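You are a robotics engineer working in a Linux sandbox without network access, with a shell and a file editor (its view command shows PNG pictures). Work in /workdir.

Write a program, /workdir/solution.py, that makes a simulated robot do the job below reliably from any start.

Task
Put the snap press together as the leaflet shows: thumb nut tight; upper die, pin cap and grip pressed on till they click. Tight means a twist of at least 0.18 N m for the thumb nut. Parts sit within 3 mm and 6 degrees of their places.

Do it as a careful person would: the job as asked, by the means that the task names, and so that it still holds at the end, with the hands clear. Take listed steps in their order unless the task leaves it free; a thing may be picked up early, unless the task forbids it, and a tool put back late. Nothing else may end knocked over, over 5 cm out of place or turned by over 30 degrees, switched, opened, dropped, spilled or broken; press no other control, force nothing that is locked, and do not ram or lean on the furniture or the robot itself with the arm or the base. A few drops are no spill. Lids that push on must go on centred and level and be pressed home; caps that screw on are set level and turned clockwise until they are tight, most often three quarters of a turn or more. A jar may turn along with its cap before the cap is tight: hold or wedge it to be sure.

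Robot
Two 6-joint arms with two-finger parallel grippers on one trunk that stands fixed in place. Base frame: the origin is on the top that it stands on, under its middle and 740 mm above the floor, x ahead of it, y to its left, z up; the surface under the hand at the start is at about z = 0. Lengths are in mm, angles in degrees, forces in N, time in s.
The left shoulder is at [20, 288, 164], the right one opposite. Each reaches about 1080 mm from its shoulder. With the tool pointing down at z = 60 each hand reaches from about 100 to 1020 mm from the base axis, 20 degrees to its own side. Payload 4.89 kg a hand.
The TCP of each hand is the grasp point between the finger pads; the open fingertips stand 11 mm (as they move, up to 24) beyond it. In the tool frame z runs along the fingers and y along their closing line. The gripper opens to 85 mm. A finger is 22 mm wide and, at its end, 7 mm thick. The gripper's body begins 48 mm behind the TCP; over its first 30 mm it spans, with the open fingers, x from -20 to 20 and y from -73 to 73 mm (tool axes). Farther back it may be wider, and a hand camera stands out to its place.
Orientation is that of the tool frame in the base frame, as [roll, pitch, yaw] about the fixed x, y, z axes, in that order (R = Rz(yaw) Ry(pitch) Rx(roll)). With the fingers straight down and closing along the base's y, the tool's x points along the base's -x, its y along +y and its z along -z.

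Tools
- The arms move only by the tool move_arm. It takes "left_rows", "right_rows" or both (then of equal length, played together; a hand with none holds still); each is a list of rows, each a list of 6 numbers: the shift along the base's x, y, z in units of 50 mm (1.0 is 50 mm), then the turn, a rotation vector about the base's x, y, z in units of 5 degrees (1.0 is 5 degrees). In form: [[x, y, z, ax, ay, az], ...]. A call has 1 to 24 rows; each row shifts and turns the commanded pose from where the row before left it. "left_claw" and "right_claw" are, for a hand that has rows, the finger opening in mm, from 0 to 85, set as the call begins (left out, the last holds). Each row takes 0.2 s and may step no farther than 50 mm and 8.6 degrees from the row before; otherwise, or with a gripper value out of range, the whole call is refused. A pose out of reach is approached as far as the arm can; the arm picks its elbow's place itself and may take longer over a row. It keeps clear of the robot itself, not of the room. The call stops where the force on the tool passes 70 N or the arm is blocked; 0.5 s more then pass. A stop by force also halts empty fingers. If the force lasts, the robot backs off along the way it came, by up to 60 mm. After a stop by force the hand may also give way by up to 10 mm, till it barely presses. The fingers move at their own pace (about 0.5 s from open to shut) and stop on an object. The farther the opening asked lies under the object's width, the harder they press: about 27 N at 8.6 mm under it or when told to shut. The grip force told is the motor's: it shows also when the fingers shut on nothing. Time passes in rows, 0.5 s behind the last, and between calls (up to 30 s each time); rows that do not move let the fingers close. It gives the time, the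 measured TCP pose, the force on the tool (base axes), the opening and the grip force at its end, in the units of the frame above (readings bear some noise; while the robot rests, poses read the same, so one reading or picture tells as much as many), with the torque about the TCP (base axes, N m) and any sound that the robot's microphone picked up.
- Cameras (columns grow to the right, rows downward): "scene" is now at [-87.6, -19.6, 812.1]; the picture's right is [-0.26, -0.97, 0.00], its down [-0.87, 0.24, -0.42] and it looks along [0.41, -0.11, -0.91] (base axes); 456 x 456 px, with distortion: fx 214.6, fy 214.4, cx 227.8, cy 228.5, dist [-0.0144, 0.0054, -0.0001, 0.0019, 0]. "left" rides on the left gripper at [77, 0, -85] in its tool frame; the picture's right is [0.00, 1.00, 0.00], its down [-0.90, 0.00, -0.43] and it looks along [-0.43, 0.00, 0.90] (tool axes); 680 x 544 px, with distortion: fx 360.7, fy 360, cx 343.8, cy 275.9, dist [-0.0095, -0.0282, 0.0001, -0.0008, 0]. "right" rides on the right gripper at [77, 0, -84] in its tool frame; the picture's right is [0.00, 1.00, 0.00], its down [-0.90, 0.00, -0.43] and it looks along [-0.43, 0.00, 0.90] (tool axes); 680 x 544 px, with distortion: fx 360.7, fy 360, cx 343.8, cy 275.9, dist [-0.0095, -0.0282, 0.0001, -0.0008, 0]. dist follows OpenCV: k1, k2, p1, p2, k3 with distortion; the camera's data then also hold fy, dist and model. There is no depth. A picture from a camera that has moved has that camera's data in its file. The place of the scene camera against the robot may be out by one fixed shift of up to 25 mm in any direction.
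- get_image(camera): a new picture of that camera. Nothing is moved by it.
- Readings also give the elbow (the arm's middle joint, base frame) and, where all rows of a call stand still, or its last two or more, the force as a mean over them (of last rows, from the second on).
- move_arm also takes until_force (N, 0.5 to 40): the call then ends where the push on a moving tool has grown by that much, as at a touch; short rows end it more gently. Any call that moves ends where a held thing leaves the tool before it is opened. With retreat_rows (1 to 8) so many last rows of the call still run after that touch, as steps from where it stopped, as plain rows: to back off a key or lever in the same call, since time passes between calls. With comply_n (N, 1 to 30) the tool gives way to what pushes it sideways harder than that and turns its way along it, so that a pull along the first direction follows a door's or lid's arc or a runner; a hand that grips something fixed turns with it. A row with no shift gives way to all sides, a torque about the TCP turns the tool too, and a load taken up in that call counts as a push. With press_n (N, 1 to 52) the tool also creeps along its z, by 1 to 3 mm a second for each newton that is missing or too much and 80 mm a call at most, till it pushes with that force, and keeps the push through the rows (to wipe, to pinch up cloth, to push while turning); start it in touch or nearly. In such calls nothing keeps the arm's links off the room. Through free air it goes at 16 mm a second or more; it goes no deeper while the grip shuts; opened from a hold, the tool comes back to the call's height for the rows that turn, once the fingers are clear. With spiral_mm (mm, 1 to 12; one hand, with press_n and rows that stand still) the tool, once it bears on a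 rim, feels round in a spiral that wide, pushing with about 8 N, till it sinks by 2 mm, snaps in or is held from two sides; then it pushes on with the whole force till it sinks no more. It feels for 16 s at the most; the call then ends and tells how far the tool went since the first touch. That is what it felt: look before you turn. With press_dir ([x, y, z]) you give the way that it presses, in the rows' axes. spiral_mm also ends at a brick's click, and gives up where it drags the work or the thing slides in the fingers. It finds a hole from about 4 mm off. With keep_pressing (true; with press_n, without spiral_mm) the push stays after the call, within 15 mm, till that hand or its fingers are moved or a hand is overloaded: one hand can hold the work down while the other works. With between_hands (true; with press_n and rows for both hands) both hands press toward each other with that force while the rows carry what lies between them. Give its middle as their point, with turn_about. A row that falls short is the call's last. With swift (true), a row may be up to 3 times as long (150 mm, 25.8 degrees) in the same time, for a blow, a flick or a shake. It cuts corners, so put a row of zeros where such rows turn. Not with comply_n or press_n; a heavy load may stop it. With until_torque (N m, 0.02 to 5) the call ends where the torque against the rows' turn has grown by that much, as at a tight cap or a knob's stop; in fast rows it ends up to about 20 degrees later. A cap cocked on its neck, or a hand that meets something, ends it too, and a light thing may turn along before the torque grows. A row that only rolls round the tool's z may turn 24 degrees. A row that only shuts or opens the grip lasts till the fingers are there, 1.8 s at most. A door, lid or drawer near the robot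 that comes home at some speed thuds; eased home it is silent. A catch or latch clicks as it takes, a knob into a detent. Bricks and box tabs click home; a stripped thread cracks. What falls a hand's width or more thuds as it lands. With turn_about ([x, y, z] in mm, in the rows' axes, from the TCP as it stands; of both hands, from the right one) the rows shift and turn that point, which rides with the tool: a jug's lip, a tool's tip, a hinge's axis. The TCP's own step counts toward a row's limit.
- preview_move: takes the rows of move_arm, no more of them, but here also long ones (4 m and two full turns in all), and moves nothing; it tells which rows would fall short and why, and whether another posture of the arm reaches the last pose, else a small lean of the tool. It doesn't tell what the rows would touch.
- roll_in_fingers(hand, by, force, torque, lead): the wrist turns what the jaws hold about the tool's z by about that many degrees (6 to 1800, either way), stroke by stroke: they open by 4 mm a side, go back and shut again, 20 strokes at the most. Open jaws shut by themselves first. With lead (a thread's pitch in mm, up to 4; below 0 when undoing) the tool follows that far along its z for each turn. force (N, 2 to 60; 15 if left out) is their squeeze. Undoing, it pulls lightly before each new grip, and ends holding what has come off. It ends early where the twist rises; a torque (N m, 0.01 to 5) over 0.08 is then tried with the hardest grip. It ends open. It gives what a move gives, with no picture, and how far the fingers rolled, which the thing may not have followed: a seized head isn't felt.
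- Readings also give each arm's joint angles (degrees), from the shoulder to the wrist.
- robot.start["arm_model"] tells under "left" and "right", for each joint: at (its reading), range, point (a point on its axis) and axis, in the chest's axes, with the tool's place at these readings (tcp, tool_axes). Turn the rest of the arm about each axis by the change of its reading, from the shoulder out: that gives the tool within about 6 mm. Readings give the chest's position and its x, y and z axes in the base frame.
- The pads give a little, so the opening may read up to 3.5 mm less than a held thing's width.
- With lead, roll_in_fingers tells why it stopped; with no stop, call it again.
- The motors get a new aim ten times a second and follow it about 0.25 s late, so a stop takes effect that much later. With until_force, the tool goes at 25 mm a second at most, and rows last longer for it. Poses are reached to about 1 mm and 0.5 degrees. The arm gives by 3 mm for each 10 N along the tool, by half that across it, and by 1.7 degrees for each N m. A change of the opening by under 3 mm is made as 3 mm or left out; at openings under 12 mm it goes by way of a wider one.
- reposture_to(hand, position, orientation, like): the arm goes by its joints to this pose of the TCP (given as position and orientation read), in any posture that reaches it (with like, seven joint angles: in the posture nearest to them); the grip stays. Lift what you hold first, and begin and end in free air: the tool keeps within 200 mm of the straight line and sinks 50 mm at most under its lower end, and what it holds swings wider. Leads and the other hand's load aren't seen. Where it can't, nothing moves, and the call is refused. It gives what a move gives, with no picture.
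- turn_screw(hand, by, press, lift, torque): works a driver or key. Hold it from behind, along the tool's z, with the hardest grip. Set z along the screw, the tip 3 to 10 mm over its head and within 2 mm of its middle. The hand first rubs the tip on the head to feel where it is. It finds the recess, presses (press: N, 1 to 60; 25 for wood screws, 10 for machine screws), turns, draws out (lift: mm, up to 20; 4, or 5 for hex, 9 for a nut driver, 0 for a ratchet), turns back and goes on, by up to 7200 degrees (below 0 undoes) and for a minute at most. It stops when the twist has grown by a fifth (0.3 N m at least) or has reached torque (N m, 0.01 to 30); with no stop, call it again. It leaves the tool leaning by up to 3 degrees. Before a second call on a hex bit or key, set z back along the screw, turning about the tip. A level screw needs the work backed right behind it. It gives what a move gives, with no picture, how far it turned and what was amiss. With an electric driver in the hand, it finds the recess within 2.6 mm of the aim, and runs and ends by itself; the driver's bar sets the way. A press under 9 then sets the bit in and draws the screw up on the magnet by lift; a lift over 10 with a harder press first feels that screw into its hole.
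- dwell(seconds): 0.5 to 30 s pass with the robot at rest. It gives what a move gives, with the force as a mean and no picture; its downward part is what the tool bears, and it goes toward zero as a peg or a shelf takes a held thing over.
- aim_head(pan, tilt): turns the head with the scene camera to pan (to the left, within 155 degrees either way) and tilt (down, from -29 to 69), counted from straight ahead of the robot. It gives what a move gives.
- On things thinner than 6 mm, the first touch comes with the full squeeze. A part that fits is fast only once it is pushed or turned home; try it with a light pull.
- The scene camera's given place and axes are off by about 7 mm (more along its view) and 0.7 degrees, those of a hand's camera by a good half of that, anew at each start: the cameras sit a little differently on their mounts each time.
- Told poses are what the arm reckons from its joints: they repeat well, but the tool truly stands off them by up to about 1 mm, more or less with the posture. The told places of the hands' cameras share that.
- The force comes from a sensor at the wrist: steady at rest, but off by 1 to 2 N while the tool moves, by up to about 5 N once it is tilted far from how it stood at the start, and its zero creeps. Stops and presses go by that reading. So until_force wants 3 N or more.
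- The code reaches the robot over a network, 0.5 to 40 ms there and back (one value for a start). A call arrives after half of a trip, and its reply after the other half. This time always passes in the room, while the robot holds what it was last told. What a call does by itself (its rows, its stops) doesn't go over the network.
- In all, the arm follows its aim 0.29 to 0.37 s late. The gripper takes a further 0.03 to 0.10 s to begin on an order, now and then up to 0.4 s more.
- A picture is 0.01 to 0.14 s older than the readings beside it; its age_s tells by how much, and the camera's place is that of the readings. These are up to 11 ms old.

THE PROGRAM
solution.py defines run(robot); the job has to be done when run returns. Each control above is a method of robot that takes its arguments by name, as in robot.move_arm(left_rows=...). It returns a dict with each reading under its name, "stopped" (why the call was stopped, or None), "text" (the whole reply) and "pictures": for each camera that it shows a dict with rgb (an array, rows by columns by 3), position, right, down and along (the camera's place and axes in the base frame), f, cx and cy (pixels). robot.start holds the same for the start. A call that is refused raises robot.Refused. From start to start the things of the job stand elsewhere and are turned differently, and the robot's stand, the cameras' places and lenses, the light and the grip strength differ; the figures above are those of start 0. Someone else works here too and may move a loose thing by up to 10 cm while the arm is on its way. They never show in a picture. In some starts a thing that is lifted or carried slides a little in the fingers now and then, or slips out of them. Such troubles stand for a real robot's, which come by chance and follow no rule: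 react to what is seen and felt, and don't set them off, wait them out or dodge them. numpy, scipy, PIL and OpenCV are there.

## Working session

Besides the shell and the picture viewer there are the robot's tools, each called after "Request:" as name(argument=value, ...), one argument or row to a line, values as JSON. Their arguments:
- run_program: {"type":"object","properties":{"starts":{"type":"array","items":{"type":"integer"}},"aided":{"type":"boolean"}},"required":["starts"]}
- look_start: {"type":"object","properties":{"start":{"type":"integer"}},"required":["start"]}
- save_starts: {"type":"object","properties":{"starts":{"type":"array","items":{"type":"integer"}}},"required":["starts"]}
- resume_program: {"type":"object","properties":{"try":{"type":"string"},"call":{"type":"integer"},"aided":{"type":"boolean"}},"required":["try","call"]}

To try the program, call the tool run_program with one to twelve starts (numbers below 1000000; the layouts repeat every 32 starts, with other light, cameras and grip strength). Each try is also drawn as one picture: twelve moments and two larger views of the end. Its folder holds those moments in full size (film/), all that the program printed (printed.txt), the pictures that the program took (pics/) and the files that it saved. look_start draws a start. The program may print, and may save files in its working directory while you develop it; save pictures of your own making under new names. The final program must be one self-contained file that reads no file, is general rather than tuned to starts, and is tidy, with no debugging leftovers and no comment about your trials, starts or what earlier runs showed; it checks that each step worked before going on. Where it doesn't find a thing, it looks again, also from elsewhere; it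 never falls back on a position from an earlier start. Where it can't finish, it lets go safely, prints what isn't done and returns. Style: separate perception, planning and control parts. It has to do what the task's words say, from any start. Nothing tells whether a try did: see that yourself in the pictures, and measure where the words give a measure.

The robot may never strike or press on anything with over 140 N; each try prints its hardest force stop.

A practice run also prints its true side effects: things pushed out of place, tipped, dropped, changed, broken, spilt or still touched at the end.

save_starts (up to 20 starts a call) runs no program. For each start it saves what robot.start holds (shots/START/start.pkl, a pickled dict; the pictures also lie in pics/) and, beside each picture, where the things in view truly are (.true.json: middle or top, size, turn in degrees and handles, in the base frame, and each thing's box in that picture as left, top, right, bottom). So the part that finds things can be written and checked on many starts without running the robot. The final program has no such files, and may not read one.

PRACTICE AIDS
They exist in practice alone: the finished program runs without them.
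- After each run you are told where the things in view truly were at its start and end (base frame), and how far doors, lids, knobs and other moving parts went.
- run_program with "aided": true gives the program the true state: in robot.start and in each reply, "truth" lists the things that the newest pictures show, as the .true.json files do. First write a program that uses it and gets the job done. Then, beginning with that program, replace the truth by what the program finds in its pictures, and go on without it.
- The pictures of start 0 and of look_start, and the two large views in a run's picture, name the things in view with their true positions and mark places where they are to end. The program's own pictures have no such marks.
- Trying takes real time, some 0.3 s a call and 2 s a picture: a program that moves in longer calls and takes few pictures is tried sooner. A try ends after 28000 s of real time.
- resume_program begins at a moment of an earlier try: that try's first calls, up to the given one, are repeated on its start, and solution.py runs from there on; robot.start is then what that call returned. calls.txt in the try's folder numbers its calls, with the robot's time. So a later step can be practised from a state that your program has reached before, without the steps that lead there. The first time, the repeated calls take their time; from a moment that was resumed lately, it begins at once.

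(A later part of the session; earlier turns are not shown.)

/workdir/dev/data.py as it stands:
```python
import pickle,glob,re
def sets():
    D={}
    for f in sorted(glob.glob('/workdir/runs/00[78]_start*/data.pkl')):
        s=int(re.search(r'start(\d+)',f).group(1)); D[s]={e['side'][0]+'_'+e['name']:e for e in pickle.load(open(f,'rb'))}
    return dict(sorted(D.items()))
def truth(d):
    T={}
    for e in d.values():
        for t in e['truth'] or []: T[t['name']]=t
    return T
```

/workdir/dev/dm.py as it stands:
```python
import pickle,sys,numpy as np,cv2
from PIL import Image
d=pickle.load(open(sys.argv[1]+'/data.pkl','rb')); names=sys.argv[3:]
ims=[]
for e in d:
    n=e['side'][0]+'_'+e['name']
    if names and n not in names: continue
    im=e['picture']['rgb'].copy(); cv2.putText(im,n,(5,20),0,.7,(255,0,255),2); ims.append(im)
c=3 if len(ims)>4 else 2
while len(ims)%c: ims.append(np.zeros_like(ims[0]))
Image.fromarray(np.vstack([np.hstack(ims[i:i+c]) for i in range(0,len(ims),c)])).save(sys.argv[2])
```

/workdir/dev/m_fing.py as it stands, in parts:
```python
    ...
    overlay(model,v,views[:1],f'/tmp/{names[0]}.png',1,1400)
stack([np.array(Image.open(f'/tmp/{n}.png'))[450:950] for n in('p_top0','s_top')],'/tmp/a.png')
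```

View /tmp/l_b0.png

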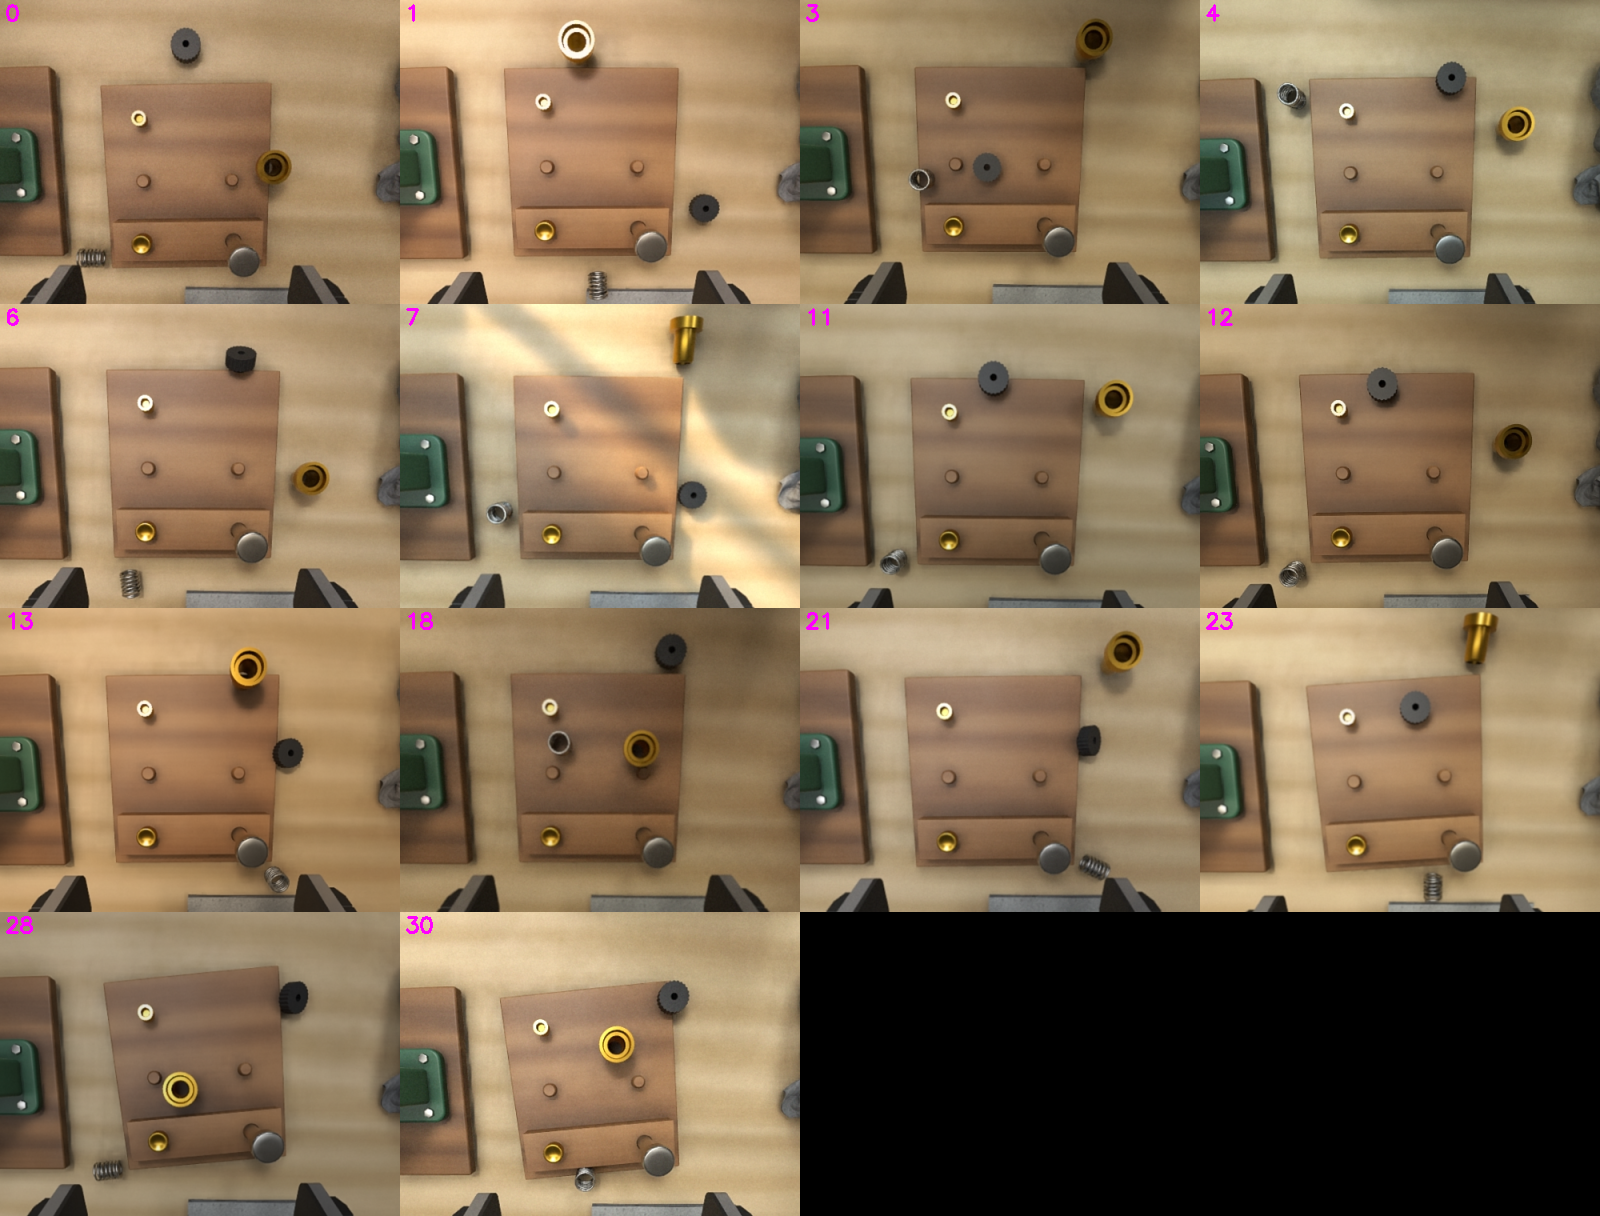

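View /tmp/r_b0.png

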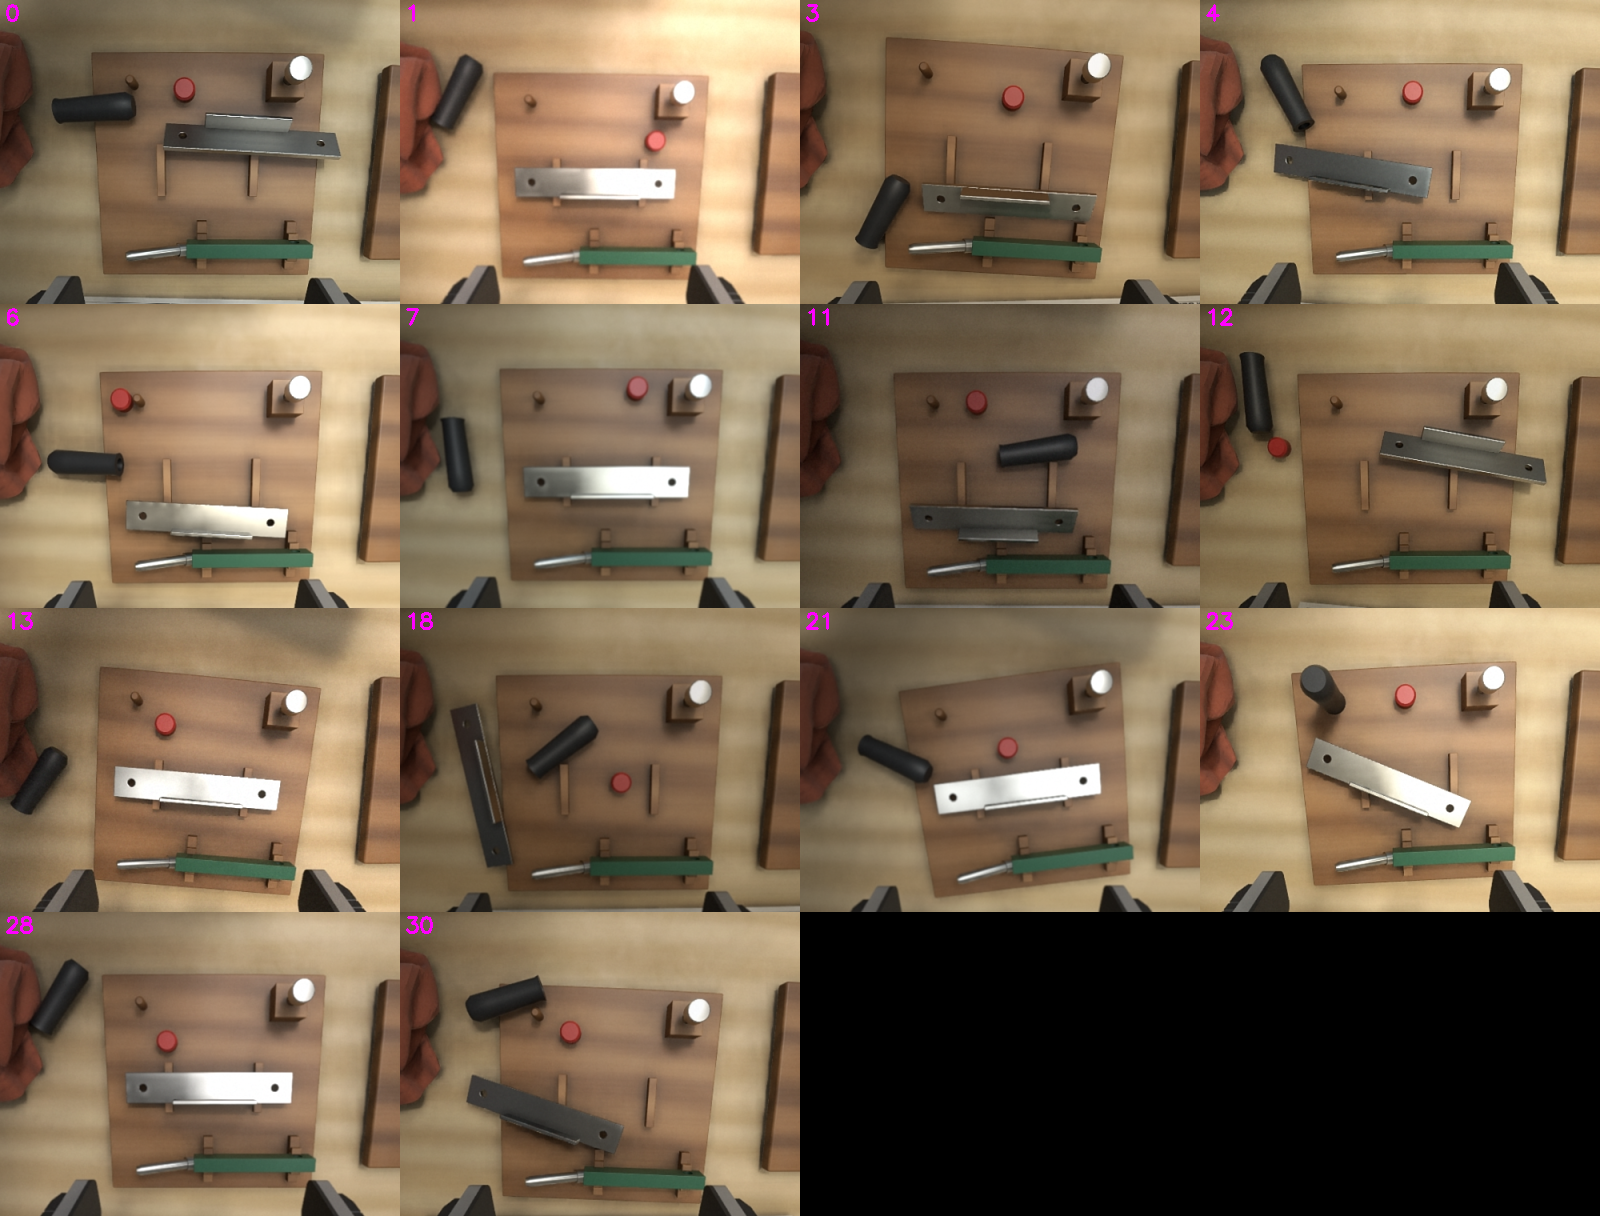

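```bash
cd /workdir && cat > /tmp/c.py <<'E'
import sys; sys.path.insert(0,'dev')
from data import *
import numpy as np,cv2
from PIL import Image
D=sets(); ims=[]
for s,d in D.items():
    row=[]
    for h in 'lr':
        H=0
        for n in ('over','b0','c1','c2'):
            im=cv2.GaussianBlur(d[h+'_'+n]['picture']['rgb'].astype(np.float32),(0,0),1)
            L=np.log(im+6); a=L[...,0]-L[...,1]; b=L[...,2]-L[...,1]
            hh=np.histogram2d(b.ravel(),a.ravel(),bins=(240,200),range=((-1.9,.5),(-.8,1.2)))[0]; H=H+hh
            if n=='over':
                k=np.unravel_index(cv2.GaussianBlur(hh*(np.arange(240)<170)[:,None],(0,0),1.5).argmax(),hh.shape); row.append((round(-.8+k[1]*.01,2),round(-1.9+k[0]*.01,2),int(np.median(im[:300,:,1]))))
        if s in (0,1,4,7,11,13,18,23):
            v=cv2.applyColorMap(np.clip(np.log1p(H)*28,0,255).astype(np.uint8),cv2.COLORMAP_TURBO)[...,::-1].copy()
            v[190,::4]=255; v[::4,80]=255; v[140,::8]=255; v[90,::8]=255;v[40,::8]=255; v[::8,130]=255; v[::8,30]=255; v[::8,180]=255
            cv2.putText(v,f'{s}{h}',(2,14),0,.5,(255,255,255)); ims.append(v)
    print(s,row)
Image.fromarray(np.vstack([np.hstack(ims[i:i+8]) for i in range(0,len(ims),8)])).save('/tmp/a.png')
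E
python3 /tmp/c.py; python3 dev/dm.py runs/008_start11 /tmp/b.png l_c0 l_c1 l_c2 r_c0 r_c1 r_c2
```

```text
0 [(np.float64(0.17), np.float64(-0.29), 128), (np.float64(0.09), np.float64(-0.24), 108)]
1 [(np.float64(0.18), np.float64(-0.28), 135), (np.float64(0.17), np.float64(-0.26), 137)]
3 [(np.float64(0.14), np.float64(-0.31), 127), (np.float64(0.15), np.float64(-0.31), 93)]
4 [(np.float64(0.07), np.float64(-0.25), 140), (np.float64(0.12), np.float64(-0.28), 140)]
6 [(np.float64(0.15), np.float64(-0.26), 134), (np.float64(0.12), np.float64(-0.26), 124)]
7 [(np.float64(0.09), np.float64(-0.23), 143), (np.float64(0.08), np.float64(-0.23), 88)]
11 [(np.float64(0.1), np.float64(-0.25), 129), (np.float64(0.12), np.float64(-0.25), 85)]
12 [(np.float64(0.15), np.float64(-0.32), 100), (np.float64(0.14), np.float64(-0.32), 82)]
13 [(np.float64(0.2), np.float64(-0.35), 117), (np.float64(0.15), np.float64(-0.27), 109)]
18 [(np.float64(0.17), np.float64(-0.33), 91), (np.float64(0.14), np.float64(-0.29), 75)]
21 [(np.float64(0.12), np.float64(-0.24), 116), (np.float64(0.11), np.float64(-0.25), 92)]
23 [(np.float64(0.13), np.float64(-0.27), 123), (np.float64(0.13), np.float64(-0.28), 123)]
28 [(np.float64(0.12), np.float64(-0.24), 122), (np.float64(0.12), np.float64(-0.23), 102)]
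30 [(np.float64(0.12), np.float64(-0.26), 142), (np.float64(0.13), np.float64(-0.27), 97)]
```

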